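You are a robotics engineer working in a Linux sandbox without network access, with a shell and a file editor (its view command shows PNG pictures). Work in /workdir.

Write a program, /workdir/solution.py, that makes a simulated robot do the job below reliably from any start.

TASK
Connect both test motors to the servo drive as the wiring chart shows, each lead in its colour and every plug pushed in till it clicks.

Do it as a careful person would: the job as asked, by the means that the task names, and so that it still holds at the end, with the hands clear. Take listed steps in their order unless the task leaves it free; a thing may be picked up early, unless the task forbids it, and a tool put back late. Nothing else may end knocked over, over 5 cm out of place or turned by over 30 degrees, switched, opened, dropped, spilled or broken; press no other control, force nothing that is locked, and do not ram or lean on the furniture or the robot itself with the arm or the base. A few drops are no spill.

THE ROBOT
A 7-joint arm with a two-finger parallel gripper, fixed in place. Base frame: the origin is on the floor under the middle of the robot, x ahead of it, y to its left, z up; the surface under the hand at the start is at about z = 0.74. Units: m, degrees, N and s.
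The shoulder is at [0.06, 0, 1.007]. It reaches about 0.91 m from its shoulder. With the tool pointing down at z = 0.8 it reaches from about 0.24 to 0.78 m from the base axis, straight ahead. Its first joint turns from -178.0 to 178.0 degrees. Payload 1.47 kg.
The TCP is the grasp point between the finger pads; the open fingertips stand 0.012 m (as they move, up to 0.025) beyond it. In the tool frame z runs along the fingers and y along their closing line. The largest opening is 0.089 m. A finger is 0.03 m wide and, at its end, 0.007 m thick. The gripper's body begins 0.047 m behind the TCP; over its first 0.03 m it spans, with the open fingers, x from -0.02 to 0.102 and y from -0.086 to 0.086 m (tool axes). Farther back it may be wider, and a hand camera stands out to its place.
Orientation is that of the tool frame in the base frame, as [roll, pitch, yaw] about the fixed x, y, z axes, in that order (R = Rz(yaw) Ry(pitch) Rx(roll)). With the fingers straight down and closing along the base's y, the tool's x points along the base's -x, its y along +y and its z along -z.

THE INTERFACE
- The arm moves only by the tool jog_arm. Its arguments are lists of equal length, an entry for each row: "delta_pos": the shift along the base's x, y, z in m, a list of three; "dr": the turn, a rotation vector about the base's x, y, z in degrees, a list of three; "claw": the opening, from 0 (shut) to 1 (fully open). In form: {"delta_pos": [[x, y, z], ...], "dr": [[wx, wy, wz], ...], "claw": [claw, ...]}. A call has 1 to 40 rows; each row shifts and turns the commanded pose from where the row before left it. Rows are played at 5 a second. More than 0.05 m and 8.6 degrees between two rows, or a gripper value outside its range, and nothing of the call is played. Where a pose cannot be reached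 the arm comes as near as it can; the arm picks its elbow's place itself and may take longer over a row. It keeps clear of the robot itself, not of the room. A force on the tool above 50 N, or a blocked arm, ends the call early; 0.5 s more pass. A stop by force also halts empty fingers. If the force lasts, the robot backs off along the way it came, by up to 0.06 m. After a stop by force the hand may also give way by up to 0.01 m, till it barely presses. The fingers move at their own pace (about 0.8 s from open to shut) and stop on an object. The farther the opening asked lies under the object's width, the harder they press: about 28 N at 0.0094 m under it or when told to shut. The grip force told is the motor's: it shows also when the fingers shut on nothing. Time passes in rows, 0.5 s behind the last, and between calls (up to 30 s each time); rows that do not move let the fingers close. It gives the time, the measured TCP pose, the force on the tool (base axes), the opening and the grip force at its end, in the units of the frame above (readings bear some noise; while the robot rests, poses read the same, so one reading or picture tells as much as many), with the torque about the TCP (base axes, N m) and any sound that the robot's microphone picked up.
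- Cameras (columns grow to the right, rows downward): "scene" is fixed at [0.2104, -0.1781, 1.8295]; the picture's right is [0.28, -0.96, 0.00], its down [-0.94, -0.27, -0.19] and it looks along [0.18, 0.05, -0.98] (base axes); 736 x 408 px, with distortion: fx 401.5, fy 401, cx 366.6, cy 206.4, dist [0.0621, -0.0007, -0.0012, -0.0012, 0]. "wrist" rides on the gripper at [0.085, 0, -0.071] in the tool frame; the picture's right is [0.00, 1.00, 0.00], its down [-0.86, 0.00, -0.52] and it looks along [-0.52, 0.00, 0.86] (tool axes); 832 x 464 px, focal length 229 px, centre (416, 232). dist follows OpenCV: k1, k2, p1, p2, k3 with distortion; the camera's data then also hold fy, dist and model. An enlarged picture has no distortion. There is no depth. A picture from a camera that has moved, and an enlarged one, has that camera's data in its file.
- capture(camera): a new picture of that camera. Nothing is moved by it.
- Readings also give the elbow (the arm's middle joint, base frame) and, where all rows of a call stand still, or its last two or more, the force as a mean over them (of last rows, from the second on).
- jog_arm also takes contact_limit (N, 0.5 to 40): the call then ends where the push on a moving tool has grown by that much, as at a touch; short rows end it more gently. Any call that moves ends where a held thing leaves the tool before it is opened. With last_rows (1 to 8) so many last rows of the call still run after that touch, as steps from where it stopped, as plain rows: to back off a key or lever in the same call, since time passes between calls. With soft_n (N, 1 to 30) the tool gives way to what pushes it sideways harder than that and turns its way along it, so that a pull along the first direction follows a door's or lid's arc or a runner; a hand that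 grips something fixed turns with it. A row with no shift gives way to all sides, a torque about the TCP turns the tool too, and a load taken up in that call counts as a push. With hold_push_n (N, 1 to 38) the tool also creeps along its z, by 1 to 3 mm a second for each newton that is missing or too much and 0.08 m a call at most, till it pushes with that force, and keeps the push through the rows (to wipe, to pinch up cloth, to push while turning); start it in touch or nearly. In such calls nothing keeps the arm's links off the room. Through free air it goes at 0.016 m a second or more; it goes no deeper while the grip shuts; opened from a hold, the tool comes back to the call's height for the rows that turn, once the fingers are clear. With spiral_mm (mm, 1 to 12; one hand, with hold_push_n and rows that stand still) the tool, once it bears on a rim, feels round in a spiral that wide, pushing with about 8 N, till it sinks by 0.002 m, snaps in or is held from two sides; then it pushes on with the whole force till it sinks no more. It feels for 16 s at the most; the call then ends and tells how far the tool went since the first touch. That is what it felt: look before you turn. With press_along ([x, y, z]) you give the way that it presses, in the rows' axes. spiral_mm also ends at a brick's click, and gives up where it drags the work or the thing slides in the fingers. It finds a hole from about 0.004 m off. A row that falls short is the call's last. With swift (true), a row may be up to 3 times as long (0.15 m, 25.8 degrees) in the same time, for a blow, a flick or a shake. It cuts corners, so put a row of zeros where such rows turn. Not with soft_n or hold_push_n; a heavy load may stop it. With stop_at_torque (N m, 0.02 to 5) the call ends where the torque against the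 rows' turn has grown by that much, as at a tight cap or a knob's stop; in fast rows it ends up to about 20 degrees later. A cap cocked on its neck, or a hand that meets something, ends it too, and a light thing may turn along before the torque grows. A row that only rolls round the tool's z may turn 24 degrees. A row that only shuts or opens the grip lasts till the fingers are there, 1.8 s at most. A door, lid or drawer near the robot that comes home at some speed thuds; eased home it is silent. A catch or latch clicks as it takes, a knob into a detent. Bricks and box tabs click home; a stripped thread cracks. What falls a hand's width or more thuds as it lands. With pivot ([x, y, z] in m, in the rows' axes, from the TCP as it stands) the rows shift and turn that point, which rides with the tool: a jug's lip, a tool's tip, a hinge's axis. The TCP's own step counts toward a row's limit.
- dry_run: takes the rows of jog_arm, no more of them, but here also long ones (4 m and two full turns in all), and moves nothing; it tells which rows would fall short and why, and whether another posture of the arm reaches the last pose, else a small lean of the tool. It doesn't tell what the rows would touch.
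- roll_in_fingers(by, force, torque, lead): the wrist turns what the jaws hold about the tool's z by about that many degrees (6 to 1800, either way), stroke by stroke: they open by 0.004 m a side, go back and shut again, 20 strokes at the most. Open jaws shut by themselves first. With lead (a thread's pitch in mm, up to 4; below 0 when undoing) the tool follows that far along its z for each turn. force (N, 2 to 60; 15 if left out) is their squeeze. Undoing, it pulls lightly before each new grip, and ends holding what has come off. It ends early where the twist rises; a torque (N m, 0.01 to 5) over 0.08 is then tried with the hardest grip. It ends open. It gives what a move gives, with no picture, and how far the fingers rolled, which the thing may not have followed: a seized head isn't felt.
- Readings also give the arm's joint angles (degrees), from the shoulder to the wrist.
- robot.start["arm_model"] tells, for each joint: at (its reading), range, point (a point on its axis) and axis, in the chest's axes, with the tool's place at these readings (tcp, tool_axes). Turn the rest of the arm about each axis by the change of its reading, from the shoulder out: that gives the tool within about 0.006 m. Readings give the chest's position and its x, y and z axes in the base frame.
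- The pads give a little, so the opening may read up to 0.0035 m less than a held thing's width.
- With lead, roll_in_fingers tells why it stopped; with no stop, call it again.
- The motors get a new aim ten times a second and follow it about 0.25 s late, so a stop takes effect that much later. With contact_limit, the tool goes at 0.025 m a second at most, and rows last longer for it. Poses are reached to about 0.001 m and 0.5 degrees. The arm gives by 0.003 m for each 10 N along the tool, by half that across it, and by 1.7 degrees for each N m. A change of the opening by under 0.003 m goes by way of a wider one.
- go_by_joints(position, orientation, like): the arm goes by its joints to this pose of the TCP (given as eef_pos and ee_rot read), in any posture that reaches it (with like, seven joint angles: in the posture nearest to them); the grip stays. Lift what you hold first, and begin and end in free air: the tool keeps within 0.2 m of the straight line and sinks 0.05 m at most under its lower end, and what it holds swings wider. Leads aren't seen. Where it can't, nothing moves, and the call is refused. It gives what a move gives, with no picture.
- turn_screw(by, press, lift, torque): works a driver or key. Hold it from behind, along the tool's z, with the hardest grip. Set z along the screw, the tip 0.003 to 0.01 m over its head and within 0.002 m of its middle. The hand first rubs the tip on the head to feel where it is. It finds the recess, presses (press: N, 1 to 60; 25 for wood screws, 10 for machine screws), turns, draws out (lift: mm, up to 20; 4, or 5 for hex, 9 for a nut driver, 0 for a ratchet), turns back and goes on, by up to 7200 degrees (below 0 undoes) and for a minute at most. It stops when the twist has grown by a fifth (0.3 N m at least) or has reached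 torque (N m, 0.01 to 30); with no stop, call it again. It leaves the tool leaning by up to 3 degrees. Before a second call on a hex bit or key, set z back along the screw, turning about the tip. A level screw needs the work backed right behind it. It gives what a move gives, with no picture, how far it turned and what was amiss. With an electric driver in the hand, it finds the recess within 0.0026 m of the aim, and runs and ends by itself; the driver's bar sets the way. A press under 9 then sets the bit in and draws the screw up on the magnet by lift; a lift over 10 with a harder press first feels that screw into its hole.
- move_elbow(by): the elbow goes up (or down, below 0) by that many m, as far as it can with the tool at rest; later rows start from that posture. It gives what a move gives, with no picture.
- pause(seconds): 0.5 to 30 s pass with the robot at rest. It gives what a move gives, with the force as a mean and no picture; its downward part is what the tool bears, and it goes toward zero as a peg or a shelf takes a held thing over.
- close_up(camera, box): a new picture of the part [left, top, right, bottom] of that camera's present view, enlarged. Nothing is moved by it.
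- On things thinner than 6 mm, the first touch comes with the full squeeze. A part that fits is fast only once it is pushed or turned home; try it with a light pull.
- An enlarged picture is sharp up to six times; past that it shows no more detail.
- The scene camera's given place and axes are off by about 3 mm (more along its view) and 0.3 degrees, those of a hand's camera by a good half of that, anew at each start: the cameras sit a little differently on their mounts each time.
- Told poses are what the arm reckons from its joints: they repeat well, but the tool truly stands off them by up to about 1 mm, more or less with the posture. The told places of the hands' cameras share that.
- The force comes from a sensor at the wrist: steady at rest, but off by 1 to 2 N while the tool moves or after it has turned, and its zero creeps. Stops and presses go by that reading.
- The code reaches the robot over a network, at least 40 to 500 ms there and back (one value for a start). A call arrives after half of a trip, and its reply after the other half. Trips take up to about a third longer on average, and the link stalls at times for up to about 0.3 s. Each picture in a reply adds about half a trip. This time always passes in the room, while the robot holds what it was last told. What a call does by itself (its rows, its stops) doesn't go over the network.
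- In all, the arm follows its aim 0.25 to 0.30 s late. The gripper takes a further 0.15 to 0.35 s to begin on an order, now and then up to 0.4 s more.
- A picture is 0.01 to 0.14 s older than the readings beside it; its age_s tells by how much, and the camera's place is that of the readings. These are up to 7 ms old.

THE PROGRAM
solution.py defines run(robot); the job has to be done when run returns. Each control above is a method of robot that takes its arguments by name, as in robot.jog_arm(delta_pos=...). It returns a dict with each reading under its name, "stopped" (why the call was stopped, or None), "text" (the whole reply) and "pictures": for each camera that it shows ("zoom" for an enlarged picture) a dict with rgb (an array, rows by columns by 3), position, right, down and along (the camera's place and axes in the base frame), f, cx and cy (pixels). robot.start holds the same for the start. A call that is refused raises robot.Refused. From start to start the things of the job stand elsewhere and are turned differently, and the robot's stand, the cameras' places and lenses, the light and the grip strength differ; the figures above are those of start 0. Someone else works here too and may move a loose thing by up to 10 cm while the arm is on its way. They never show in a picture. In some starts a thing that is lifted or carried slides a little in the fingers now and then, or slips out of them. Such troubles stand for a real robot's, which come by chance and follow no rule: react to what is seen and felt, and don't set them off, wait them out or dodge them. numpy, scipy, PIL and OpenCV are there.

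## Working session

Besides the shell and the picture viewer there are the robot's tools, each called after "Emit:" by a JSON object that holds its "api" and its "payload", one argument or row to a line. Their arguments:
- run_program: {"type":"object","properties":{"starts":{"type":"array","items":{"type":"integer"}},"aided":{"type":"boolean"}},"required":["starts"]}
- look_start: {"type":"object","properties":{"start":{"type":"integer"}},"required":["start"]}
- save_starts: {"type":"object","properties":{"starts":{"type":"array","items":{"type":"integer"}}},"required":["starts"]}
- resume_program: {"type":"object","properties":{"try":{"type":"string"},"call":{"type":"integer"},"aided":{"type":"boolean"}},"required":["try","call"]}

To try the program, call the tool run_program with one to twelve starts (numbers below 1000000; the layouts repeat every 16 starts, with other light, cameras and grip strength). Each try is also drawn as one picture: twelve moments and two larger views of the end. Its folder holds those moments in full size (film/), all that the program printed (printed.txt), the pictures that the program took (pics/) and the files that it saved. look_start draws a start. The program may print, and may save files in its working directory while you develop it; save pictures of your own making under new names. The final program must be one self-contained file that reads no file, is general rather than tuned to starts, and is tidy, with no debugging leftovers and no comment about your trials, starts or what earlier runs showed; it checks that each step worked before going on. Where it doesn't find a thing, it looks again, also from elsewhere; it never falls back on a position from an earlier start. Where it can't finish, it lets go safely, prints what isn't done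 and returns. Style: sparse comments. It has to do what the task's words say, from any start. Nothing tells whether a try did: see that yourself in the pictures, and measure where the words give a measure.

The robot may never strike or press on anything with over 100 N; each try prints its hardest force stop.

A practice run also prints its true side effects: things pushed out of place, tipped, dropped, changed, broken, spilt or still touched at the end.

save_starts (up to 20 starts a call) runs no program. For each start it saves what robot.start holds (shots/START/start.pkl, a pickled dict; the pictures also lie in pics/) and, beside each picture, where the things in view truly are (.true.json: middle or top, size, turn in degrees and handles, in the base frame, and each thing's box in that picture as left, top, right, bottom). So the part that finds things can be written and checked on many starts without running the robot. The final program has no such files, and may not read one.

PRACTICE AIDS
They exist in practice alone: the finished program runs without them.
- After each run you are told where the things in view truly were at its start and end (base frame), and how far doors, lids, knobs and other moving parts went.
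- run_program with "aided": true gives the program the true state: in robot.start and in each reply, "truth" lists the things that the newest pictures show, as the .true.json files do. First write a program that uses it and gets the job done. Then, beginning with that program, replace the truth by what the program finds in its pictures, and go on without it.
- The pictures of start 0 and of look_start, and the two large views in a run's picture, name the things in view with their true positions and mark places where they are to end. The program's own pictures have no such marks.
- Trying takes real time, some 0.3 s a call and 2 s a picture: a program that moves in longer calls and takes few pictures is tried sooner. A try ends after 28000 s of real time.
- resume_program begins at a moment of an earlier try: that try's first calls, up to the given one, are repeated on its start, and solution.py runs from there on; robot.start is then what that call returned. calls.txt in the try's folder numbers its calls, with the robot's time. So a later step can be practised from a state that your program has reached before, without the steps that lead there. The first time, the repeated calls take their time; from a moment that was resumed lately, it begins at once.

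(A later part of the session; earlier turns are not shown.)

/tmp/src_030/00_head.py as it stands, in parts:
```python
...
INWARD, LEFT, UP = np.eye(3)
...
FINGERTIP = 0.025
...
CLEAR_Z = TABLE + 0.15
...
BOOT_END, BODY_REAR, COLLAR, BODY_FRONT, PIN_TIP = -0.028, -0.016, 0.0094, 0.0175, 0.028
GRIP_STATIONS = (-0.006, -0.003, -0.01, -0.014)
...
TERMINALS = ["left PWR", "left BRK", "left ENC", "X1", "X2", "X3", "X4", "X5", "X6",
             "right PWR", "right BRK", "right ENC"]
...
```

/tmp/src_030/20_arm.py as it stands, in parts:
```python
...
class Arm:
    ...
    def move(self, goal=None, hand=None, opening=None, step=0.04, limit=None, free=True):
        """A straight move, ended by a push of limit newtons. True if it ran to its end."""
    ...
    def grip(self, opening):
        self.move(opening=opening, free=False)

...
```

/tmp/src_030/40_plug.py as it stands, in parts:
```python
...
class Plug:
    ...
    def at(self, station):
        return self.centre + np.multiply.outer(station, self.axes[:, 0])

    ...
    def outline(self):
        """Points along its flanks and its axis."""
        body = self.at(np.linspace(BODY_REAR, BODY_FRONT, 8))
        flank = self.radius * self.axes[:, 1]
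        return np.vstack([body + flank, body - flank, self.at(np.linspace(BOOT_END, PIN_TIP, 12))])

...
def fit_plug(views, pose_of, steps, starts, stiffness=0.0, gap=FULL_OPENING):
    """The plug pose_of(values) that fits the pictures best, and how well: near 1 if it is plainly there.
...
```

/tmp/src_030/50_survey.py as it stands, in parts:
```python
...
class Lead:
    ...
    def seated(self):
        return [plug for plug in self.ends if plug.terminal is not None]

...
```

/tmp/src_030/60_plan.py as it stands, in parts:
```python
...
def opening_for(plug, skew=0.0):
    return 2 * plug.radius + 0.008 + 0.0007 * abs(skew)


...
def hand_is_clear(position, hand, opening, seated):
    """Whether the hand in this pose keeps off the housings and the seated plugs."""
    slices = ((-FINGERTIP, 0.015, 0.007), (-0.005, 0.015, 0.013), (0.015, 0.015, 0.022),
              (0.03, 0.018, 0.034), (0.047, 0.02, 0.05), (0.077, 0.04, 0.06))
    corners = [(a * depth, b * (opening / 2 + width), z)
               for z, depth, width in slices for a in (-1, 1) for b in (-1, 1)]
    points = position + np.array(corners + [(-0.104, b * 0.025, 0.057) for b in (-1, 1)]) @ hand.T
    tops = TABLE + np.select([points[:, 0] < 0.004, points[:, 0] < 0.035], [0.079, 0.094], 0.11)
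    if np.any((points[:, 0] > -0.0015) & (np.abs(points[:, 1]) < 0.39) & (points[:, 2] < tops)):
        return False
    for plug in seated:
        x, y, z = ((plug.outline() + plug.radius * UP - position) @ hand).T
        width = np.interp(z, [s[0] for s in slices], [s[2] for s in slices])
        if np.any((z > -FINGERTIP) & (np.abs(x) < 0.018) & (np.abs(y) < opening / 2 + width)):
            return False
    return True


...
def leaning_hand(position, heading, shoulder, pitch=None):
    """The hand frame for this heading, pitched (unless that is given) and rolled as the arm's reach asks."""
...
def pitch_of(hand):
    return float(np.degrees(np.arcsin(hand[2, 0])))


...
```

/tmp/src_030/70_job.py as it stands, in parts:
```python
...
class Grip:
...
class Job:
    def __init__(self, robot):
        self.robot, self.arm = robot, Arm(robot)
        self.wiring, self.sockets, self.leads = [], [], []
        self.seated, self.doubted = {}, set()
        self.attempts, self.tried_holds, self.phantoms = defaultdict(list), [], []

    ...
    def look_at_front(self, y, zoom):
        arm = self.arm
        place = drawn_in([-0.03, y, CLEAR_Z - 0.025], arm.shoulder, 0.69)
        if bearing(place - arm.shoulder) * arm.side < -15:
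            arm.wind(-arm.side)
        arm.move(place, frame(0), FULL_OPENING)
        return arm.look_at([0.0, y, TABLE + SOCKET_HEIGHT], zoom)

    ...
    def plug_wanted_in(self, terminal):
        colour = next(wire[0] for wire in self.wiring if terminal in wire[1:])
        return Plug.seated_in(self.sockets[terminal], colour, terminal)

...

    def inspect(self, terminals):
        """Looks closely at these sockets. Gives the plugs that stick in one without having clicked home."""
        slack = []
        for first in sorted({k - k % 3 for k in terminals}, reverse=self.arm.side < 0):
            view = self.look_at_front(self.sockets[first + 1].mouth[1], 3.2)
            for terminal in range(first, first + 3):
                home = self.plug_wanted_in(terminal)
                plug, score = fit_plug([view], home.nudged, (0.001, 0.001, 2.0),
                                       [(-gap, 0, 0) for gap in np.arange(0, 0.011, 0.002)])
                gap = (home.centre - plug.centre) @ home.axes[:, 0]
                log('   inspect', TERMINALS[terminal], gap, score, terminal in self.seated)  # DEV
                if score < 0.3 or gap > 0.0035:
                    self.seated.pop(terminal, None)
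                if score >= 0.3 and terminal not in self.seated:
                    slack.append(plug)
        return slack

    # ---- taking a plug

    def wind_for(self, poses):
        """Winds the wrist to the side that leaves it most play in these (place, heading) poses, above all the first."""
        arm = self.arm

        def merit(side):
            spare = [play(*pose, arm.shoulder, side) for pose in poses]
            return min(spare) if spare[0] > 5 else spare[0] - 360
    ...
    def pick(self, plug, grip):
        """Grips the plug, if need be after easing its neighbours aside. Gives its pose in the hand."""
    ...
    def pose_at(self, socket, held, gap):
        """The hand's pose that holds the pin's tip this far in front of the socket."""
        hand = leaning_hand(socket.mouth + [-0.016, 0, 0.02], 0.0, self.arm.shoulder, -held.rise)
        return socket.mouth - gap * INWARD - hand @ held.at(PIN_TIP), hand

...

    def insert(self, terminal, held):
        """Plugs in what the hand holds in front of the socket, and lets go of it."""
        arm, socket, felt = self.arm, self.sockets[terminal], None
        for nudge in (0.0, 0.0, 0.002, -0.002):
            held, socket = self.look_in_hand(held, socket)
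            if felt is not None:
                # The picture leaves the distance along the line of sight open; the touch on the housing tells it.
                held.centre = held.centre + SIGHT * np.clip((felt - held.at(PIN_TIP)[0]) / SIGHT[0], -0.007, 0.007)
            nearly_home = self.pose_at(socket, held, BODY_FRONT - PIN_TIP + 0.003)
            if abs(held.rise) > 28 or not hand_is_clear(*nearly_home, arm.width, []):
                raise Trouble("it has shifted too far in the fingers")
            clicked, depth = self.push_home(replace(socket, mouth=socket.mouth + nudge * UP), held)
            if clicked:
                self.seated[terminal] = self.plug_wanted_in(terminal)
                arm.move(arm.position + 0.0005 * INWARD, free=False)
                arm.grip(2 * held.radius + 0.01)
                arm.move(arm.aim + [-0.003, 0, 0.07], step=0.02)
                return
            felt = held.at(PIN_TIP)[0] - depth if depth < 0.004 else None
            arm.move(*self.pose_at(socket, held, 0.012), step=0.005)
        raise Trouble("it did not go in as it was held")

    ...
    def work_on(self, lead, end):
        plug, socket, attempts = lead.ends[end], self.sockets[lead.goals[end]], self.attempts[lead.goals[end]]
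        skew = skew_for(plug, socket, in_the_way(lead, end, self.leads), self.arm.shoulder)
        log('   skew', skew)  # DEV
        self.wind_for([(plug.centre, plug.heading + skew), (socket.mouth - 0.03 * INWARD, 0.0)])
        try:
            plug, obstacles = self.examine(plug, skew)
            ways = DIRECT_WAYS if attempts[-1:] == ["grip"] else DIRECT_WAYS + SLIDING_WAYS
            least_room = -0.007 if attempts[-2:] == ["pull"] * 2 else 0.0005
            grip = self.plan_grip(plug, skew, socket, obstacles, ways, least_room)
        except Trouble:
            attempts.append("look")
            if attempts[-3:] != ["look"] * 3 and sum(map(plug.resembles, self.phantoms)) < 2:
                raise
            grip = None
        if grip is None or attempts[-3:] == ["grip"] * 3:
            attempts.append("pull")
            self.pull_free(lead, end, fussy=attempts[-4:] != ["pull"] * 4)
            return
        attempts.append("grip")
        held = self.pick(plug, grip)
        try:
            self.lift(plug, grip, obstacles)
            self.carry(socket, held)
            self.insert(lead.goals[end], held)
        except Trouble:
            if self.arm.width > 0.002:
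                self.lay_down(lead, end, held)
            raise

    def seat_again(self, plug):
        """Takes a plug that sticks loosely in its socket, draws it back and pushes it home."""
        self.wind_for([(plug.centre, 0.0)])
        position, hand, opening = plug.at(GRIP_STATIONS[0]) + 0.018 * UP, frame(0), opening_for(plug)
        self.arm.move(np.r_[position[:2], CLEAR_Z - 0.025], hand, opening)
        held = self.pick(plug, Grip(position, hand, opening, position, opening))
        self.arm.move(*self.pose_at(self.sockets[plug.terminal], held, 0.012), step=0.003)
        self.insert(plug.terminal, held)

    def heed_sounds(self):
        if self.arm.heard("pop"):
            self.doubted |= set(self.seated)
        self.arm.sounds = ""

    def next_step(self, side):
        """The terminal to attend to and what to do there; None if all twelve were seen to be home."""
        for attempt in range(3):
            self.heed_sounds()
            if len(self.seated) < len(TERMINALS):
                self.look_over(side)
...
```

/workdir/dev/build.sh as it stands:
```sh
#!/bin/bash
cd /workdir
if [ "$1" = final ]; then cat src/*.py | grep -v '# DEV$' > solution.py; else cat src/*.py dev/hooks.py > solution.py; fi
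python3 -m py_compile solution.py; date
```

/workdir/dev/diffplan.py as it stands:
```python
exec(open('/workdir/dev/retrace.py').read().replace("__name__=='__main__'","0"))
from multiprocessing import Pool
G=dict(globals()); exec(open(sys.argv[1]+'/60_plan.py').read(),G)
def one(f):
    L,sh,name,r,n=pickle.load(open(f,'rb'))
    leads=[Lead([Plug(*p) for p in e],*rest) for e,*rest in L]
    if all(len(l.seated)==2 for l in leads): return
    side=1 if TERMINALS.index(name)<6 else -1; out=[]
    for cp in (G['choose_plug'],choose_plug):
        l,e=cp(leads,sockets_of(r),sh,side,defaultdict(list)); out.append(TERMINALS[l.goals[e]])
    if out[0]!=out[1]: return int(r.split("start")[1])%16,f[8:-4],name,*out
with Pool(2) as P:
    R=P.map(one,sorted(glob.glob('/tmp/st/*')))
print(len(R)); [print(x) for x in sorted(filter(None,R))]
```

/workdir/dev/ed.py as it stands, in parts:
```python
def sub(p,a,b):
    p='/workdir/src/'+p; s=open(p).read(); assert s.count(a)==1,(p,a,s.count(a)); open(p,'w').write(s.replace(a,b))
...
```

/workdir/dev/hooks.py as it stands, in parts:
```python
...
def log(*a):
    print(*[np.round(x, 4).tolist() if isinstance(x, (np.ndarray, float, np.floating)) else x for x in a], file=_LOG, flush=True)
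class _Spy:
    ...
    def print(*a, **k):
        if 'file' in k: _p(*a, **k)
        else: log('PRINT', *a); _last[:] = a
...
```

```bash
cd /workdir && python3 - <<'E'
exec(open('dev/ed.py').read())
sub('60_plan.py','''        x, y, z = ((plug.outline() + plug.radius * UP - position) @ hand).T
''','''        neck = plug.at(BOOT_END - 0.012) - 0.02 * UP  # its cable, pressed down any farther, would draw it out
        x, y, z = ((np.vstack([plug.outline() + plug.radius * UP, neck]) - position) @ hand).T
''')
sub('70_job.py','self.seated, self.doubted = {}, set()','self.seated, self.doubted, self.pressed = {}, set(), set()')
s=open('src/70_job.py').read()
a=s.index('    def inspect(self'); b=s.index('    # ---- taking a plug')
s=s[:a]+'''    def inspect(self, terminals):
        """Looks closely at these sockets. Gives the plugs that stick in one without being quite home."""
        slack, starts = [], [(-gap, 0, 0) for gap in np.arange(0, 0.011, 0.002)]
        for first in sorted({k - k % 3 for k in terminals}, reverse=self.arm.side < 0):
            view, gaps = self.look_at_front(self.sockets[first + 1].mouth[1], 3.2), {}
            for terminal in range(first, first + 3):
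                home = self.plug_wanted_in(terminal)
                plug, score = fit_plug([view], home.nudged, (0.001, 0.001, 2.0), starts)
                log('   inspect', TERMINALS[terminal], (home.centre - plug.centre)[0], score, terminal in self.seated)  # DEV
                if score >= 0.3:
                    gaps[plug] = (home.centre - plug.centre) @ INWARD
                if gaps.get(plug, 1.0) > 0.0035:
                    self.seated.pop(terminal, None)
            flush = min([0.0, *gaps.values()]) + 0.0007
            slack += [plug for plug, gap in gaps.items()
                      if plug.terminal not in self.seated or (gap > flush and plug.terminal not in self.pressed)]
        return slack

'''+s[b:]
a=s.index('    def seat_again(self'); b=s.index('    def heed_sounds')
s=s[:a]+'''    def seat_again(self, plug):
        """Presses home a plug that stands out. If it has left its latch, it is drawn back first, to click anew."""
        arm, socket = self.arm, self.sockets[plug.terminal]
        self.pressed.add(plug.terminal)
        self.wind_for([(plug.centre, 0.0)])
        hand, opening = leaning_hand(plug.centre + 0.02 * UP, 0.0, arm.shoulder), opening_for(plug)
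        position = plug.at(GRIP_STATIONS[0] + 0.0003 * pitch_of(hand)) + (FINGERTIP - 0.007) * hand[:, 2]
        arm.move(np.r_[position[:2], CLEAR_Z - 0.025], hand, opening)
        held = self.pick(plug, Grip(position, hand, opening, position, opening))
        log('PRESS', TERMINALS[plug.terminal], plug.terminal in self.seated, arm.position)  # DEV
        if plug.terminal in self.seated:
            arm.move(arm.aim + 0.012 * INWARD, step=0.001, limit=18.0, free=False)
            log('   pressed', arm.position, arm.force)  # DEV
            self.leave_seated(plug.terminal)
        else:
            arm.move(*self.pose_at(socket, held, 0.012), step=0.003)
            self.insert(plug.terminal, held)

'''+s[b:]
open('src/70_job.py','w').write(s)
sub('70_job.py','''                self.seated[terminal] = self.plug_wanted_in(terminal)
                arm.move(arm.position + 0.0005 * INWARD, free=False)
                arm.grip(2 * held.radius + 0.01)
                arm.move(arm.aim + [-0.003, 0, 0.07], step=0.02)
''','''                self.leave_seated(terminal)
''')
sub('70_job.py','''    def insert(self, terminal, held):''','''    def leave_seated(self, terminal):
        arm = self.arm
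        self.seated[terminal] = plug = self.plug_wanted_in(terminal)
        arm.move(arm.position + 0.0005 * INWARD, free=False)
        arm.grip(2 * plug.radius + 0.01)
        arm.move(arm.aim + [-0.003, 0, 0.07], step=0.02)

    def insert(self, terminal, held):''')
sub('70_job.py','''        log('   skew', skew)  # DEV
''','''        log('   skew', skew)  # DEV
        self.pressed.clear()
''')
E
ls /tmp/st | wc -l; cat dev/retrace.py | head -30; time python3 dev/diffplan.py /tmp/src_030
```

```text
762
exec(open('/workdir/dev/lib.py').read())
def load_state(r,n):
    fs=dict(surveys(r))[n]; V=[loadv(f) for f in fs]; S=Survey(V)
    old=pickle.load(open(r+'/l%04d.pkl'%n,'rb'))
    seated=[Plug(c,p,h,0.0,t) for g,path,ends in old for c,p,h,t in ends if t is not None]
    leads=[l for c in HUES for l in S.trace(c,[p for p in seated if p.colour==c],[w[1:] for w in WIRING if w[0]==c],[])]
    return V,S,leads,old
def sockets_of(r):
    l=next(l for l in open(r+'/log.txt') if l.startswith('mouths'))
    return [Socket(np.array(m),False) for m in eval(l[7:])]
if __name__=='__main__':
    ims=[]
    for a in sys.argv[1:]:
        r,ns=a.split(':')
        for n in ns.split(','):
            t=time.time(); V,S,leads,old=load_state('/workdir/runs/'+r,int(n))
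            print(r,n,round(time.time()-t,1),' '.join('%d/%.2f' % (length_of(l.path) * 1000, l.doubt) for l in leads))
            ims.append(cv2.resize(overlay(S,V,leads)[:330],None,fx=.8,fy=.8,interpolation=cv2.INTER_AREA))
    if len(ims)%2: ims.append(0*ims[0])
    cv2.imwrite('/workdir/v/a.png',np.vstack([np.hstack(ims[i:i+2]) for i in range(0,len(ims),2)]))
762
(3, '024_start115_0188', 'X1', 'X1', 'X3')
(5, '024_start117_0300', 'left ENC', 'left ENC', 'X2')
(5, '025_start117_0121', 'X3', 'X3', 'left BRK')
(5, '025_start117_0149', 'left ENC', 'left ENC', 'X2')
(5, '025_start117_0212', 'left BRK', 'left BRK', 'right PWR')
(5, '027_start117_0159', 'X3', 'X3', 'left BRK')
(5, '027_start117_0185', 'left ENC', 'left ENC', 'X2')
(7, '019_start55_0165', 'X5', 'X5', 'left ENC')
real	2m19.922s
user	4m28.639s
sys	0m0.388s
```

```bash
cd /workdir && bash dev/build.sh final && python3 dev/lint.py && bash dev/build.sh
```

```text
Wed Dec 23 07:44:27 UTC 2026
other attrs ['INK', 'Refused', 'as_euler', 'as_matrix', 'as_rotvec', 'close_up', 'dry_run', 'from_iterable', 'go_by_joints', 'jog_arm', 'sliding_window_view', 'start', 'stride_tricks', 'x']
1654 lines
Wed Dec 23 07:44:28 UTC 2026
```

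Emit:
{"api": "run_program", "payload": {
  "starts": [227,243,229,245,117,247,244,242]
}}

```text
start 227: the program ran to its end; ended at 615 s after 308 calls; force stops 0; side effects: none; picture: runs/034_start227/film.png
truly, at the start (base frame, m): purple brake lead middle [0.376, 0.158, 0.743]; purple plug middle [0.49, 0.209, 0.746], turned -85.0 degrees; purple plug middle [0.497, 0.13, 0.746], turned -85.0 degrees; orange power lead middle [0.395, 0.369, 0.744]; orange plug middle [0.516, 0.393, 0.748], turned -98.0 degrees; orange plug middle [0.505, 0.314, 0.748], turned -98.0 degrees; green encoder lead middle [0.404, 0.065, 0.743]; green plug middle [0.526, 0.095, 0.746], turned -94.0 degrees; green plug middle [0.517, 0.019, 0.746], turned -95.0 degrees; orange power lead middle [0.383, -0.016, 0.746]; orange plug middle [0.502, -0.042, 0.748], turned -120.0 degrees; orange plug middle [0.471, -0.102, 0.748], turned -117.0 degrees; green encoder lead middle [0.4, -0.373, 0.743]; green plug middle [0.504, -0.306, 0.746], turned -76.0 degrees; green plug middle [0.524, -0.383, 0.746], turned -76.0 degrees; purple brake lead middle [0.361, -0.178, 0.743]
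truly, at the end (base frame, m): purple brake lead middle [0.468, 0.21, 0.768]; purple plug middle [0.573, 0.272, 0.782], turned -90.0 degrees; purple plug middle [0.573, 0.112, 0.782], turned -89.0 degrees; orange power lead middle [0.475, 0.192, 0.767]; orange plug middle [0.573, 0.321, 0.782], turned -88.0 degrees; orange plug middle [0.573, 0.063, 0.782], turned -92.0 degrees; green encoder lead middle [0.468, 0.117, 0.762]; green plug middle [0.573, 0.222, 0.782], turned -90.0 degrees; green plug middle [0.573, 0.012, 0.782], turned -90.0 degrees; orange power lead middle [0.468, -0.143, 0.762]; orange plug middle [0.573, -0.038, 0.782], turned -89.0 degrees; orange plug middle [0.573, -0.247, 0.782], turned -91.0 degrees; green encoder lead middle [0.476, -0.219, 0.766]; green plug middle [0.573, -0.088, 0.782], turned -89.0 degrees; green plug middle [0.573, -0.347, 0.782], turned -91.0 degrees; purple brake lead middle [0.467, -0.226, 0.768]
All twelve plugs have clicked in as the chart shows.

start 243: the program ran to its end; ended at 574 s after 331 calls; force stops 0; side effects: none; picture: runs/034_start243/film.png
truly, at the start (base frame, m): purple brake lead middle [0.376, 0.158, 0.743]; purple plug middle [0.49, 0.209, 0.746], turned -85.0 degrees; purple plug middle [0.497, 0.13, 0.746], turned -85.0 degrees; orange power lead middle [0.395, 0.369, 0.744]; orange plug middle [0.516, 0.393, 0.748], turned -98.0 degrees; orange plug middle [0.505, 0.314, 0.748], turned -98.0 degrees; green encoder lead middle [0.404, 0.065, 0.743]; green plug middle [0.526, 0.095, 0.746], turned -94.0 degrees; green plug middle [0.517, 0.019, 0.746], turned -95.0 degrees; orange power lead middle [0.383, -0.016, 0.746]; orange plug middle [0.502, -0.042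, 0.748], turned -120.0 degrees; orange plug middle [0.471, -0.102, 0.748], turned -117.0 degrees; green encoder lead middle [0.4, -0.373, 0.743]; green plug middle [0.504, -0.306, 0.746], turned -76.0 degrees; green plug middle [0.524, -0.383, 0.746], turned -76.0 degrees; purple brake lead middle [0.361, -0.178, 0.743]
truly, at the end (base frame, m): purple brake lead middle [0.462, 0.201, 0.763]; purple plug middle [0.573, 0.272, 0.782], turned -90.0 degrees; purple plug middle [0.573, 0.112, 0.782], turned -90.0 degrees; orange power lead middle [0.477, 0.188, 0.764]; orange plug middle [0.573, 0.322, 0.782], turned -89.0 degrees; orange plug middle [0.573, 0.063, 0.782], turned -91.0 degrees; green encoder lead middle [0.474, 0.135, 0.768]; green plug middle [0.573, 0.222, 0.782], turned -90.0 degrees; green plug middle [0.573, 0.012, 0.782], turned -90.0 degrees; orange power lead middle [0.468, -0.143, 0.763]; orange plug middle [0.573, -0.038, 0.782], turned -89.0 degrees; orange plug middle [0.573, -0.248, 0.782], turned -90.0 degrees; green encoder lead middle [0.476, -0.22, 0.767]; green plug middle [0.573, -0.088, 0.782], turned -89.0 degrees; green plug middle [0.573, -0.347, 0.782], turned -91.0 degrees; purple brake lead middle [0.468, -0.225, 0.768]
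All twelve plugs have clicked in as the chart shows.

start 229: the program ran to its end; ended at 617 s after 328 calls; force stops 0; side effects: none; picture: runs/034_start229/film.png
truly, at the start (base frame, m): purple brake lead middle [0.203, 0.445, 0.743]; purple plug middle [0.275, 0.548, 0.746], turned -53.0 degrees; purple plug middle [0.321, 0.483, 0.746], turned -56.0 degrees; orange power lead middle [0.13, 0.504, 0.746]; orange plug middle [0.165, 0.623, 0.748], turned -34.0 degrees; orange plug middle [0.23, 0.575, 0.748], turned -37.0 degrees; green encoder lead middle [0.336, 0.319, 0.743]; green plug middle [0.347, 0.442, 0.746], turned -24.0 degrees; green plug middle [0.42, 0.41, 0.746], turned -24.0 degrees; orange power lead middle [0.384, 0.174, 0.744]; orange plug middle [0.402, 0.296, 0.748], turned -28.0 degrees; orange plug middle [0.473, 0.259, 0.748], turned -27.0 degrees; green encoder lead middle [0.505, 0.058, 0.745]; green plug middle [0.549, 0.173, 0.746], turned -40.0 degrees; green plug middle [0.612, 0.123, 0.746], turned -40.0 degrees; purple brake lead middle [0.48, 0.108, 0.743]
truly, at the end (base frame, m): purple brake lead middle [0.25, 0.479, 0.772]; purple plug middle [0.283, 0.598, 0.781], turned -45.0 degrees; purple plug middle [0.396, 0.485, 0.782], turned -45.0 degrees; orange power lead middle [0.271, 0.471, 0.768]; orange plug middle [0.248, 0.632, 0.782], turned -43.0 degrees; orange plug middle [0.431, 0.45, 0.782], turned -47.0 degrees; green encoder lead middle [0.317, 0.415, 0.764]; green plug middle [0.319, 0.562, 0.782], turned -45.0 degrees; green plug middle [0.467, 0.414, 0.782], turned -45.0 degrees; orange power lead middle [0.501, 0.229, 0.768]; orange plug middle [0.502, 0.379, 0.782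], turned -45.0 degrees; orange plug middle [0.651, 0.23, 0.782], turned -45.0 degrees; green encoder lead middle [0.561, 0.182, 0.769]; green plug middle [0.538, 0.343, 0.782], turned -44.0 degrees; green plug middle [0.721, 0.16, 0.782], turned -46.0 degrees; purple brake lead middle [0.552, 0.172, 0.762]
All twelve plugs have clicked in as the chart shows.

start 245: the program ran to its end; ended at 610 s after 308 calls; force stops 0; side effects: none; picture: runs/034_start245/film.png
truly, at the start (base frame, m): purple brake lead middle [0.203, 0.445, 0.743]; purple plug middle [0.275, 0.548, 0.746], turned -53.0 degrees; purple plug middle [0.321, 0.483, 0.746], turned -56.0 degrees; orange power lead middle [0.13, 0.504, 0.746]; orange plug middle [0.165, 0.623, 0.748], turned -34.0 degrees; orange plug middle [0.23, 0.575, 0.748], turned -37.0 degrees; green encoder lead middle [0.336, 0.319, 0.743]; green plug middle [0.347, 0.442, 0.746], turned -24.0 degrees; green plug middle [0.42, 0.41, 0.746], turned -24.0 degrees; orange power lead middle [0.384, 0.174, 0.744]; orange plug middle [0.402, 0.296, 0.748], turned -28.0 degrees; orange plug middle [0.473, 0.259, 0.748], turned -27.0 degrees; green encoder lead middle [0.505, 0.058, 0.745]; green plug middle [0.549, 0.173, 0.746], turned -40.0 degrees; green plug middle [0.612, 0.123, 0.746], turned -40.0 degrees; purple brake lead middle [0.48, 0.108, 0.743]
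truly, at the end (base frame, m): purple brake lead middle [0.26, 0.464, 0.763]; purple plug middle [0.283, 0.598, 0.782], turned -45.0 degrees; purple plug middle [0.396, 0.485, 0.782], turned -45.0 degrees; orange power lead middle [0.269, 0.473, 0.771]; orange plug middle [0.248, 0.633, 0.782], turned -44.0 degrees; orange plug middle [0.431, 0.45, 0.782], turned -47.0 degrees; green encoder lead middle [0.318, 0.413, 0.765]; green plug middle [0.318, 0.562, 0.782], turned -45.0 degrees; green plug middle [0.467, 0.414, 0.782], turned -45.0 degrees; orange power lead middle [0.501, 0.229, 0.768]; orange plug middle [0.502, 0.379, 0.782], turned -45.0 degrees; orange plug middle [0.65, 0.23, 0.782], turned -46.0 degrees; green encoder lead middle [0.561, 0.183, 0.769]; green plug middle [0.538, 0.343, 0.782], turned -45.0 degrees; green plug middle [0.721, 0.16, 0.782], turned -46.0 degrees; purple brake lead middle [0.552, 0.172, 0.762]
All twelve plugs have clicked in as the chart shows.

start 117: the program ran to its end; ended at 816 s after 412 calls; force stops 0; side effects: none; picture: runs/034_start117/film.png
truly, at the start (base frame, m): purple brake lead middle [0.203, 0.445, 0.743]; purple plug middle [0.275, 0.548, 0.746], turned -53.0 degrees; purple plug middle [0.321, 0.483, 0.746], turned -56.0 degrees; orange power lead middle [0.13, 0.504, 0.746]; orange plug middle [0.165, 0.623, 0.748], turned -34.0 degrees; orange plug middle [0.23, 0.575, 0.748], turned -37.0 degrees; green encoder lead middle [0.336, 0.319, 0.743]; green plug middle [0.347, 0.442, 0.746], turned -24.0 degrees; green plug middle [0.42, 0.41, 0.746], turned -24.0 degrees; orange power lead middle [0.384, 0.174, 0.744]; orange plug middle [0.402, 0.296, 0.748],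 turned -28.0 degrees; orange plug middle [0.473, 0.259, 0.748], turned -27.0 degrees; green encoder lead middle [0.505, 0.058, 0.745]; green plug middle [0.549, 0.173, 0.746], turned -40.0 degrees; green plug middle [0.612, 0.123, 0.746], turned -40.0 degrees; purple brake lead middle [0.48, 0.108, 0.743]
truly, at the end (base frame, m): purple brake lead middle [0.256, 0.468, 0.762]; purple plug middle [0.283, 0.598, 0.781], turned -45.0 degrees; purple plug middle [0.396, 0.485, 0.782], turned -45.0 degrees; orange power lead middle [0.275, 0.47, 0.763]; orange plug middle [0.248, 0.632, 0.782], turned -42.0 degrees; orange plug middle [0.431, 0.45, 0.782], turned -46.0 degrees; green encoder lead middle [0.311, 0.43, 0.768]; green plug middle [0.318, 0.563, 0.782], turned -45.0 degrees; green plug middle [0.467, 0.414, 0.782], turned -45.0 degrees; orange power lead middle [0.501, 0.229, 0.768]; orange plug middle [0.503, 0.378, 0.782], turned -43.0 degrees; orange plug middle [0.651, 0.23, 0.782], turned -45.0 degrees; green encoder lead middle [0.561, 0.182, 0.768]; green plug middle [0.538, 0.343, 0.782], turned -44.0 degrees; green plug middle [0.721, 0.16, 0.782], turned -45.0 degrees; purple brake lead middle [0.552, 0.172, 0.761]
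All twelve plugs have clicked in as the chart shows.

start 247: the program ran to its end; ended at 604 s after 357 calls; force stops 0; side effects: none; picture: runs/034_start247/film.png
truly, at the start (base frame, m): purple brake lead middle [0.411, -0.003, 0.744]; purple plug middle [0.52, 0.044, 0.746], turned -88.0 degrees; purple plug middle [0.537, -0.031, 0.746], turned -88.0 degrees; orange power lead middle [0.397, 0.215, 0.744]; orange plug middle [0.516, 0.246, 0.748], turned -95.0 degrees; orange plug middle [0.51, 0.166, 0.748], turned -95.0 degrees; green encoder lead middle [0.42, -0.024, 0.743]; green plug middle [0.544, -0.001, 0.746], turned -99.0 degrees; green plug middle [0.528, -0.079, 0.746], turned -96.0 degrees; orange power lead middle [0.407, -0.123, 0.744]; orange plug middle [0.53, -0.132, 0.748], turned -113.0 degrees; orange plug middle [0.5, -0.206, 0.748], turned -113.0 degrees; green encoder lead middle [0.424, -0.533, 0.743]; green plug middle [0.516, -0.45, 0.746], turned -66.0 degrees; green plug middle [0.548, -0.523, 0.746], turned -66.0 degrees; purple brake lead middle [0.309, -0.239, 0.743]
truly, at the end (base frame, m): purple brake lead middle [0.466, 0.072, 0.764]; purple plug middle [0.573, 0.172, 0.782], turned -90.0 degrees; purple plug middle [0.573, 0.012, 0.782], turned -90.0 degrees; orange power lead middle [0.475, 0.093, 0.771]; orange plug middle [0.573, 0.222, 0.782], turned -89.0 degrees; orange plug middle [0.573, -0.037, 0.782], turned -91.0 degrees; green encoder lead middle [0.47, 0.033, 0.764]; green plug middle [0.573, 0.122, 0.782], turned -90.0 degrees; green plug middle [0.573, -0.087, 0.782], turned -91.0 degrees; orange power lead middle [0.467, -0.242, 0.766]; orange plug middle [0.573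, -0.138, 0.782], turned -90.0 degrees; orange plug middle [0.573, -0.347, 0.782], turned -90.0 degrees; green encoder lead middle [0.475, -0.317, 0.771]; green plug middle [0.573, -0.188, 0.782], turned -90.0 degrees; green plug middle [0.573, -0.447, 0.782], turned -90.0 degrees; purple brake lead middle [0.462, -0.319, 0.762]
All twelve plugs have clicked in as the chart shows.

start 244: the program ran to its end; ended at 673 s after 342 calls; force stops 0; side effects: none; picture: runs/034_start244/film.png
truly, at the start (base frame, m): purple brake lead middle [0.125, 0.609, 0.749]; purple plug middle [0.232, 0.668, 0.746], turned -81.0 degrees; purple plug middle [0.245, 0.589, 0.746], turned -81.0 degrees; orange power lead middle [0.113, 0.429, 0.744]; orange plug middle [0.115, 0.552, 0.748], turned -20.0 degrees; orange plug middle [0.19, 0.525, 0.748], turned -20.0 degrees; green encoder lead middle [0.238, 0.47, 0.743]; green plug middle [0.333, 0.558, 0.746], turned -74.0 degrees; green plug middle [0.354, 0.481, 0.746], turned -74.0 degrees; orange power lead middle [0.376, 0.334, 0.744]; orange plug middle [0.421, 0.449, 0.748], turned -40.0 degrees; orange plug middle [0.482, 0.397, 0.748], turned -40.0 degrees; green encoder lead middle [0.487, 0.169, 0.745]; green plug middle [0.597, 0.227, 0.746], turned -80.0 degrees; green plug middle [0.609, 0.148, 0.746], turned -80.0 degrees; purple brake lead middle [0.444, 0.198, 0.744]
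truly, at the end (base frame, m): purple brake lead middle [0.225, 0.57, 0.764]; purple plug middle [0.248, 0.704, 0.782], turned -45.0 degrees; purple plug middle [0.361, 0.591, 0.782], turned -45.0 degrees; orange power lead middle [0.235, 0.578, 0.774]; orange plug middle [0.212, 0.739, 0.782], turned -45.0 degrees; orange plug middle [0.396, 0.556, 0.782], turned -46.0 degrees; green encoder lead middle [0.289, 0.515, 0.762]; green plug middle [0.283, 0.669, 0.782], turned -45.0 degrees; green plug middle [0.432, 0.52, 0.782], turned -45.0 degrees; orange power lead middle [0.462, 0.341, 0.766]; orange plug middle [0.467, 0.485, 0.782], turned -45.0 degrees; orange plug middle [0.615, 0.336, 0.782], turned -45.0 degrees; green encoder lead middle [0.529, 0.289, 0.771]; green plug middle [0.503, 0.449, 0.782], turned -43.0 degrees; green plug middle [0.686, 0.266, 0.782], turned -46.0 degrees; purple brake lead middle [0.516, 0.318, 0.77]
All twelve plugs have clicked in as the chart shows.

start 242: the program ran to its end; ended at 548 s after 335 calls; force stops 0; side effects: none; picture: runs/034_start242/film.png
truly, at the start (base frame, m): purple brake lead middle [0.306, -0.044, 0.743]; purple plug middle [0.405, 0.031, 0.746], turned -72.0 degrees; purple plug middle [0.431, -0.045, 0.746], turned -72.0 degrees; orange power lead middle [0.284, 0.186, 0.744]; orange plug middle [0.399, 0.231, 0.748], turned -88.0 degrees; orange plug middle [0.402, 0.151, 0.748], turned -88.0 degrees; green encoder lead middle [0.409, -0.002, 0.747]; green plug middle [0.529, -0.007, 0.746], turned -109.0 degrees; green plug middle [0.503, -0.083, 0.746], turned -109.0 degrees; orange power lead middle [0.364, -0.235, 0.744]; orange plug middle [0.459, -0.156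, 0.748], turned -69.0 degrees; orange plug middle [0.488, -0.231, 0.748], turned -69.0 degrees; green encoder lead middle [0.416, -0.413, 0.744]; green plug middle [0.54, -0.423, 0.746], turned -113.0 degrees; green plug middle [0.508, -0.497, 0.746], turned -115.0 degrees; purple brake lead middle [0.327, -0.364, 0.743]
truly, at the end (base frame, m): purple brake lead middle [0.461, 0.094, 0.765]; purple plug middle [0.573, 0.172, 0.782], turned -90.0 degrees; purple plug middle [0.573, 0.012, 0.782], turned -90.0 degrees; orange power lead middle [0.476, 0.093, 0.766]; orange plug middle [0.573, 0.222, 0.782], turned -89.0 degrees; orange plug middle [0.573, -0.037, 0.782], turned -92.0 degrees; green encoder lead middle [0.468, 0.02, 0.763]; green plug middle [0.573, 0.122, 0.782], turned -90.0 degrees; green plug middle [0.573, -0.087, 0.782], turned -91.0 degrees; orange power lead middle [0.467, -0.232, 0.771]; orange plug middle [0.573, -0.138, 0.782], turned -90.0 degrees; orange plug middle [0.573, -0.347, 0.782], turned -93.0 degrees; green encoder lead middle [0.489, -0.324, 0.77]; green plug middle [0.573, -0.188, 0.782], turned -90.0 degrees; green plug middle [0.573, -0.447, 0.782], turned -92.0 degrees; purple brake lead middle [0.472, -0.328, 0.773]
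All twelve plugs have clicked in as the chart shows.
```

```bash
cd /workdir; python3 dev/sum.py 34; grep "PRESS\|pressed" runs/034_*/log.txt
```

```text
start117 OK #412 surveys 14  G:rENC G:X5 P:rBRK P:X6 P:lBRK G:X3 G:lENC P:X1 O:X2 O:lPWR O:rPWR O:X4
start227 OK #308 surveys 13  P:X6 P:rBRK O:rPWR O:X4 G:X5(slide #123)(back #128) G:rENC P:lBRK P:X1 G:lENC(slide #218) G:X3 O:X2 O:lPWR
start229 OK #328 surveys 14  G:rENC G:X5 P:rBRK P:X6 O:rPWR O:X4 G:X3 P:lBRK G:lENC P:X1 O:X2 O:lPWR
start242 OK #335 surveys 12  G:lENC G:X3 O:lPWR O:X2(slide #104)(back #109) P:lBRK(back #132) P:X1(slide #156) O:X4 O:rPWR G:X5 G:rENC(skew #242) P:X6(slide #271) P:rBRK(slide #305)
start243 OK #331 surveys 14  P:X6 P:rBRK O:rPWR O:X4 G:X5(slide #128) G:rENC G:lENC G:X3 P:lBRK(pull s0211) P:lBRK P:X1 O:X2 O:lPWR
start244 OK #342 surveys 14  P:rBRK O:X4 O:rPWR P:X6 G:X5(slide #123) G:rENC(skew #141) G:X3 G:lENC O:X2 P:lBRK P:X1(slide #255)(back #260) O:lPWR(pull s0275) O:lPWR(skew #312)
start245 OK #308 surveys 14  G:rENC G:X5 P:rBRK P:X6 G:X3 O:X2 O:lPWR(skew #170) P:lBRK G:lENC P:X1 O:rPWR O:X4
start247 OK #357 surveys 17  P:rBRK P:X6(slide #65)(back #77) O:rPWR O:X4 G:rENC G:X3 G:lENC P:X1 O:X2 O:lPWR P:lBRK G:X5(pull s0294) G:X5(slide #328)(back #333)
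runs/034_start117/log.txt:PRESS right ENC True [-0.0223, -0.3336, 0.8002]
runs/034_start117/log.txt:   pressed [-0.0222, -0.3336, 0.8003] [-2.2488, 1.9957, 1.0]
runs/034_start117/log.txt:PRESS X6 True [-0.0217, -0.1236, 0.7991]
runs/034_start117/log.txt:   pressed [-0.0217, -0.1236, 0.7992] [-1.1847, 2.4833, 0.1]
runs/034_start117/log.txt:PRESS X3 True [-0.0214, 0.0259, 0.8003]
runs/034_start117/log.txt:   pressed [-0.0211, 0.026, 0.8005] [-0.7041, 0.4292, 0.0]
runs/034_start117/log.txt:PRESS left BRK True [-0.0227, 0.2862, 0.7998]
runs/034_start117/log.txt:   pressed [-0.022, 0.2865, 0.7998] [-1.2025, -0.0623, 0.0]
runs/034_start117/log.txt:PRESS X5 True [-0.0253, -0.0735, 0.7996]
runs/034_start117/log.txt:   pressed [-0.025, -0.0733, 0.7997] [-2.321, 1.7841, 0.9]
runs/034_start229/log.txt:PRESS left BRK True [-0.0231, 0.2853, 0.7993]
runs/034_start229/log.txt:   pressed [-0.0223, 0.2854, 0.7993] [-0.6365, -0.0702, -0.1]
```

```bash
cd /workdir && python3 dev/stub.py 34 34 | head -14; for r in 117 229 227 245; do grep "inspect\|PRESS" runs/034_start$r/log.txt | python3 -c "
import sys
for l in sys.stdin:
    w=l.split()
    if w[0]=='PRESS': print('PRESS',w[1],w[2])
    else: print(''.join(x[:1] if x in('left','right') else x for x in w[1:-3])+':%.1f'%(float(w[-3])*1000),end=' ')
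print()"; echo; done; grep -B6 -A8 "PRESS" runs/034_start229/log.txt | cut -c1-170; grep -v " look " runs/034_start229/log.txt | grep -A200 "WORK orange X2" | grep "#\|WORK" | head -40 | sed 's/J \[[^]]*\]//' | cut -c1-130
```

```text
034_start229 #262 L 18 overlap 13 (max 17) y 23 w 25 head 9 F [-0.6 -0.2  2.8] 
034_start247 #275 L 18 overlap 1 (max 1) y 33 w 21 head -1 F [-0.   0.3  0.2] 
034_start117 #219 L 20 overlap 12 (max 16) y 23 w 25 head 8 F [ 0.2 -0.2  2.7] 
034_start117 #240 L 20 overlap 0 (max 12) y 35 w 25 head 50 F [-0.2  0.1  0.3] 
034_start243 #308 L 24 overlap 0 (max 0) y 35 w 25 head 56 F [-0.1 -0.2 -0.2] 
034_start244 #123 L 26 overlap 1 (max 14) y 32 w 21 head -39 F [ 0.2 -0.4  0.4] 
034_start229 #283 L 28 overlap 1 (max 5) y 35 w 25 head 45 F [-0.  -0.1  0.2] 
034_start227 #218 L 30 overlap 16 (max 17) y 16 w 21 head -4 F [ 0.9 -0.4  1.8] 
034_start247 #307 L 34 overlap 2 (max 7) y 29 w 14 head -21 F [-0.2 -0.   0. ] 
rPWR:-1.7 rBRK:-1.3 rENC:-0.9 X4:-2.5 X5:-1.9 X6:-1.5 X1:-3.5 X2:-2.9 X3:-2.5 lPWR:-1.7 lBRK:-0.6 lENC:-1.5 PRESS right ENC
rPWR:-1.8 rBRK:-1.4 rENC:-1.0 X4:-2.8 X5:-2.2 X6:-1.9 X1:-3.4 X2:-2.8 X3:-2.4 lPWR:-1.7 lBRK:-0.6 lENC:-1.4 PRESS X6 True
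rPWR:-1.7 rBRK:-1.3 rENC:-0.9 X4:-2.5 X5:-2.0 X6:-1.7 X1:-3.4 X2:-2.9 X3:-2.4 lPWR:-1.7 lBRK:-0.6 lENC:-1.5 PRESS X3 True
lPWR:-1.6 lBRK:-0.5 lENC:-1.4 X1:-0.6 X2:-0.1 X3:0.1 X4:0.2 X5:0.6 X6:0.9 rPWR:-1.7 rBRK:-1.3 rENC:-0.8 PRESS left BRK
lPWR:-1.8 lBRK:-1.3 lENC:-1.6 X1:-0.4 X2:0.0 X3:0.2 X4:0.5 X5:0.8 X6:1.2 rPWR:-1.9 rBRK:-1.5 rENC:-0.9 PRESS X5 True
rPWR:-1.8 rBRK:-1.3 rENC:-0.9 X4:-2.6 X5:-1.8 X6:-1.6 X1:-3.4 X2:-2.7 X3:-2.4 lPWR:-1.7 lBRK:-1.3 lENC:-1.6 

lPWR:-0.6 lBRK:0.2 lENC:-0.9 X1:-0.9 X2:-0.5 X3:-0.6 X4:-0.4 X5:-0.5 X6:-0.4 rPWR:-0.6 rBRK:-0.7 rENC:-0.6 PRESS left BRK
lPWR:-0.5 lBRK:-0.3 lENC:-0.7 X1:-0.9 X2:-0.5 X3:-0.6 X4:-0.4 X5:-0.4 X6:-0.2 rPWR:-0.7 rBRK:-0.8 rENC:-0.8 

lPWR:-0.4 lBRK:-0.9 lENC:-0.4 X1:-0.6 X2:-0.6 X3:-0.5 X4:-0.5 X5:-0.6 X6:-0.6 rPWR:-0.6 rBRK:-0.6 rENC:-0.3 

rPWR:-0.3 rBRK:-0.3 rENC:-0.3 X4:-0.4 X5:-0.5 X6:-0.5 X1:-0.8 X2:-0.7 X3:-0.6 lPWR:-0.5 lBRK:-0.7 lENC:-0.4 

    #307 jog t 568.8 [0.364, 0.3036, 1.0076] F [0.2, -0.7, -0.3] w 0.0885 J [146, 28, -113, 118, 26, 75, 129] 
    #308 go_ t 575.6 [0.364, 0.3037, 1.0073] F [-0.2, -0.2, 0.1] w 0.0885 J [-49, 37, 111, 117, -35, 79, -169] 
    #309 jog t 578.1 [0.2787, 0.5937, 0.8653] F [0.7, 0.2, -0.2] w 0.0207 J [33, 52, 57, 78, -44, 72, -132] 
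    #310 jog t 579.1 [0.2792, 0.5934, 0.8654] F [0.0, -0.3, -0.1] w 0.0207 J [32, 52, 57, 79, -44, 72, -132] 
    #311 jog t 582.6 [0.2795, 0.5933, 0.7996] F [0.0, 0.2, 0.0] w 0.0207 J [33, 56, 53, 81, -47, 65, -130] 6.0
    #312 jog t 583.9 [0.2794, 0.5933, 0.7993] F [-0.1, 0.1, 0.1] w 0.0129 J [33, 56, 53, 81, -47, 65, -130] 
PRESS left BRK True [-0.0231, 0.2853, 0.7993]
    #313 jog t 586.4 [0.2799, 0.5939, 0.7993] F [-0.4, -0.5, -0.1] w 0.0129 J [34, 57, 53, 81, -47, 65, -130] 18.0 stopped in row 9: the force on the tool changed by as m
   pressed [-0.0223, 0.2854, 0.7993] [-0.6365, -0.0702, -0.1]
    #314 jog t 587.4 [0.2798, 0.5938, 0.7992] F [-1.0, -2.7, 0.2] w 0.0129 J [33, 56, 53, 81, -47, 65, -130] 
    #315 jog t 588.7 [0.2802, 0.5947, 0.7993] F [0.0, -0.1, -0.1] w 0.0227 J [34, 57, 53, 81, -47, 65, -131] 
    #316 jog t 590.2 [0.2785, 0.5928, 0.8688] F [-0.1, 0.0, -0.3] w 0.0227 J [33, 51, 56, 79, -43, 72, -133] 
    #317 jog t 591.8 [0.2746, 0.5886, 0.8647] F [0.0, -0.2, 0.2] w 0.0888 J [32, 50, 56, 81, -43, 71, -131] 
    #318 look 0318_look_at_front
   inspect left PWR -0.0005 0.8109 True
WORK orange X2 [-0.0675, 0.3075, 0.7485] 6.0
    #256 jog t 470.8 [0.2817, 0.6388, 0.8905] F [0.0, -0.2, -0.1] w 0.0252  
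    #258 jog t 472.6 [0.228, 0.5726, 0.8798] F [0.0, 0.1, 0.0] w 0.0252  
    #259 jog t 474.5 [0.229, 0.5726, 0.834] F [-0.1, 0.0, 0.1] w 0.0252  
    #261 jog t 476.2 [0.2254, 0.5672, 0.8343] F [-0.1, 0.0, -0.2] w 0.0252  
    #262 jog t 479.7 [0.2247, 0.5673, 0.7658] F [-0.3, -0.6, 2.8] w 0.0252  6.0
    #263 jog t 481.2 [0.2251, 0.5668, 0.7663] F [0.4, -0.9, 2.5] w 0.0165  
    #264 jog t 484.4 [0.2251, 0.5671, 0.8247] F [-0.1, -0.2, -0.8] w 0.0165  7.0
    #265 dry every row is in reach
    #266 jog t 494.4 [0.4079, 0.4256, 0.8252] F [-0.3, 0.0, -0.4] w 0.0165  10.0
    #267 jog t 496.1 [0.4075, 0.4254, 0.7996] F [-0.2, -0.2, -0.4] w 0.0165  10.0
    #269 jog t 498.9 [0.4133, 0.431, 0.7989] F [-0.4, 0.5, -0.5] w 0.0165  
    #270 jog t 502.3 [0.4248, 0.442, 0.7999] F [-0.7, -0.2, 0.1] w 0.0165  18.0 heard: snap stopped in row 12: the force on the to
    #271 jog t 503.2 [0.4247, 0.4419, 0.7997] F [-1.5, -2.6, 0.6] w 0.0165  
    #272 jog t 504.5 [0.4252, 0.4431, 0.799] F [-0.1, 0.0, 0.0] w 0.0263  
    #273 jog t 506.0 [0.4232, 0.4406, 0.8692] F [0.1, 0.1, 0.0] w 0.0263  
    #274 jog t 508.1 [0.2887, 0.4405, 1.0999] F [-0.3, 0.1, 0.1] w 0.0888  
WORK orange left PWR [-0.084, 0.3225, 0.7485] 42.0
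    #277 jog t 513.3 [0.2146, 0.6558, 0.8904] F [0.0, 0.3, -0.1] w 0.0252  
    #279 jog t 515.7 [0.2093, 0.5714, 0.8797] F [0.2, 0.3, -0.1] w 0.0252  
    #280 jog t 516.8 [0.2093, 0.5716, 0.8349] F [0.0, 0.6, 0.3] w 0.0252  
    #282 jog t 518.6 [0.2088, 0.5676, 0.8351] F [-0.1, 0.5, 0.0] w 0.0252  
    #283 jog t 522.2 [0.2091, 0.5672, 0.7657] F [0.1, -0.1, 0.2] w 0.0252  6.0
    #284 jog t 523.5 [0.2092, 0.5671, 0.7658] F [0.1, -0.3, 0.1] w 0.0165  
    #285 jog t 527.4 [0.2094, 0.566, 0.8252] F [0.3, 0.0, -0.6] w 0.0165  7.0
    #286 dry every row is in reach
    #287 jog t 530.5 [0.2279, 0.6121, 0.8246] F [0.1, -1.0, -0.5] w 0.0165  10.0
    #288 jog t 532.2 [0.228, 0.6125, 0.8] F [0.4, -0.5, -0.5] w 0.0165  10.0
    #290 jog t 534.7 [0.2337, 0.6188, 0.8004] F [0.2, -0.8, -1.0] w 0.0165  
    #291 jog t 537.8 [0.2462, 0.6307, 0.8002] F [-5.2, -13.2, 2.6] w 0.0165  18.0 heard: snap
    #292 jog t 538.7 [0.2462, 0.6305, 0.8] F [-1.0, -4.1, 0.5] w 0.0165  
    #293 jog t 540.5 [0.2462, 0.6305, 0.8] F [-0.1, -0.4, 0.1] w 0.0263  
    #294 jog t 542.0 [0.2437, 0.6288, 0.8703] F [-0.1, -0.3, 0.0] w 0.0263  
    #295 jog t 543.7 [0.2748, 0.5881, 0.8652] F [0.0, 0.1, 0.0] w 0.0885  
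    #297 jog t 547.0 [0.4234, 0.4408, 0.8654] F [-0.3, -0.4, -0.1] w 0.0885  
    #299 jog t 549.0 [0.5284, 0.3356, 0.8655] F [-0.4, 0.1, 0.1] w 0.0885  
    #301 jog t 551.5 [0.5296, 0.3341, 0.9091] F [-0.1, -0.2, 0.1] w 0.0885  
    #302 jog t 553.2 [0.3635, 0.3042, 1.0071] F [-0.4, -0.2, -0.2] w 0.0885  
    #303 go_ t 560.7 [0.364, 0.3038, 1.0068] F [0.1, -0.6, -0.2] w 0.0885  
    #304 jog t 563.6 [0.6782, 0.1848, 0.8648] F [-0.5, 0.0, 0.2] w 0.0885  
```

```bash
cd /workdir && python3 - <<'E'
s=open('src/70_job.py').read()
a=s.index('                if score >= 0.3:\n                    gaps'); b=s.index('        return slack\n')
s=s[:a]+'''                if score < 0.3:
                    self.seated.pop(terminal, None)
                else:
                    gaps[plug] = (home.centre - plug.centre) @ INWARD
            flush = min([0.001, *gaps.values()])  # the neighbours are a finer gauge than the arm's readings
            for plug, gap in gaps.items():
                if gap > flush + 0.003:
                    self.seated.pop(plug.terminal, None)
                if plug.terminal not in self.seated or (gap > flush + 0.0007 and plug.terminal not in self.pressed):
                    slack.append(plug)
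'''+s[b:]
open('src/70_job.py','w').write(s)
E
sed -n '/def inspect/,/return slack/p' src/70_job.py; grep -n "look_at_front\|survey s" runs/034_start244/log.txt | tail -6;  tail -5 runs/034_start244/log.txt | cut -c1-120
python3 dev/resume.py 034_start244 300 && cat >> solution.py <<'E'
_p0=Job.prepare
def _p1(self):
    _p0(self); self.seated={k:self.plug_wanted_in(k) for k in range(12)}; arm=self.arm
    for k,d in ((0,0.0085),(11,0.006),(4,0.011)):
        plug=self.plug_wanted_in(k); self.wind_for([(plug.centre,0.0)])
        hand, opening = leaning_hand(plug.centre + 0.02 * UP, 0.0, arm.shoulder), opening_for(plug)
        position = plug.at(GRIP_STATIONS[0] + 0.0003 * pitch_of(hand)) + (FINGERTIP - 0.007) * hand[:, 2]
        arm.move(np.r_[position[:2], CLEAR_Z - 0.025], hand, opening)
        self.pick(plug, Grip(position, hand, opening, position, opening)); p=arm.position
        arm.move(arm.aim-d*INWARD,step=0.001,free=False); arm.move(arm.position,free=False)
        log('DRAWN',k,arm.position-p,pitch_of(hand)); arm.grip(2*plug.radius+0.01); arm.move(arm.aim+[-0.003,0,0.07])
Job.prepare=_p1
E
```

```text
    def inspect(self, terminals):
        """Looks closely at these sockets. Gives the plugs that stick in one without being quite home."""
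        slack, starts = [], [(-gap, 0, 0) for gap in np.arange(0, 0.011, 0.002)]
        for first in sorted({k - k % 3 for k in terminals}, reverse=self.arm.side < 0):
            view, gaps = self.look_at_front(self.sockets[first + 1].mouth[1], 3.2), {}
            for terminal in range(first, first + 3):
                home = self.plug_wanted_in(terminal)
                plug, score = fit_plug([view], home.nudged, (0.001, 0.001, 2.0), starts)
                log('   inspect', TERMINALS[terminal], (home.centre - plug.centre)[0], score, terminal in self.seated)  # DEV
                if score < 0.3:
                    self.seated.pop(terminal, None)
                else:
                    gaps[plug] = (home.centre - plug.centre) @ INWARD
            flush = min([0.001, *gaps.values()])  # the neighbours are a finer gauge than the arm's readings
            for plug, gap in gaps.items():
                if gap > flush + 0.003:
                    self.seated.pop(plug.terminal, None)
                if plug.terminal not in self.seated or (gap > flush + 0.0007 and plug.terminal not in self.pressed):
                    slack.append(plug)
        return slack
579:   survey s0307 385/0.07 382/0.00 376/0.00 238/0.51 380/0.02 384/0.08 set()
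586:   survey s0312 376/0.06 382/0.00 378/0.00 237/0.50 378/0.05 388/0.02 set()
625:    #332 look 0332_look_at_front
630:    #334 look 0334_look_at_front
635:    #336 look 0336_look_at_front
643:    #341 look 0341_look_at_front
   inspect right PWR -0.0012 0.8515 True
   inspect right BRK -0.001 0.8382 True
   inspect right ENC -0.001 0.8641 True
    #342 jog t 672.4 [0.6415, 0.291, 0.9707] F [0.2, -0.1, -0.1] w 0.0888 J [56, 50, -57, 59, 40, 87, 144] 3.5
PRINT All twelve plugs have clicked in as the chart shows.
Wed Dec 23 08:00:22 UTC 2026
```

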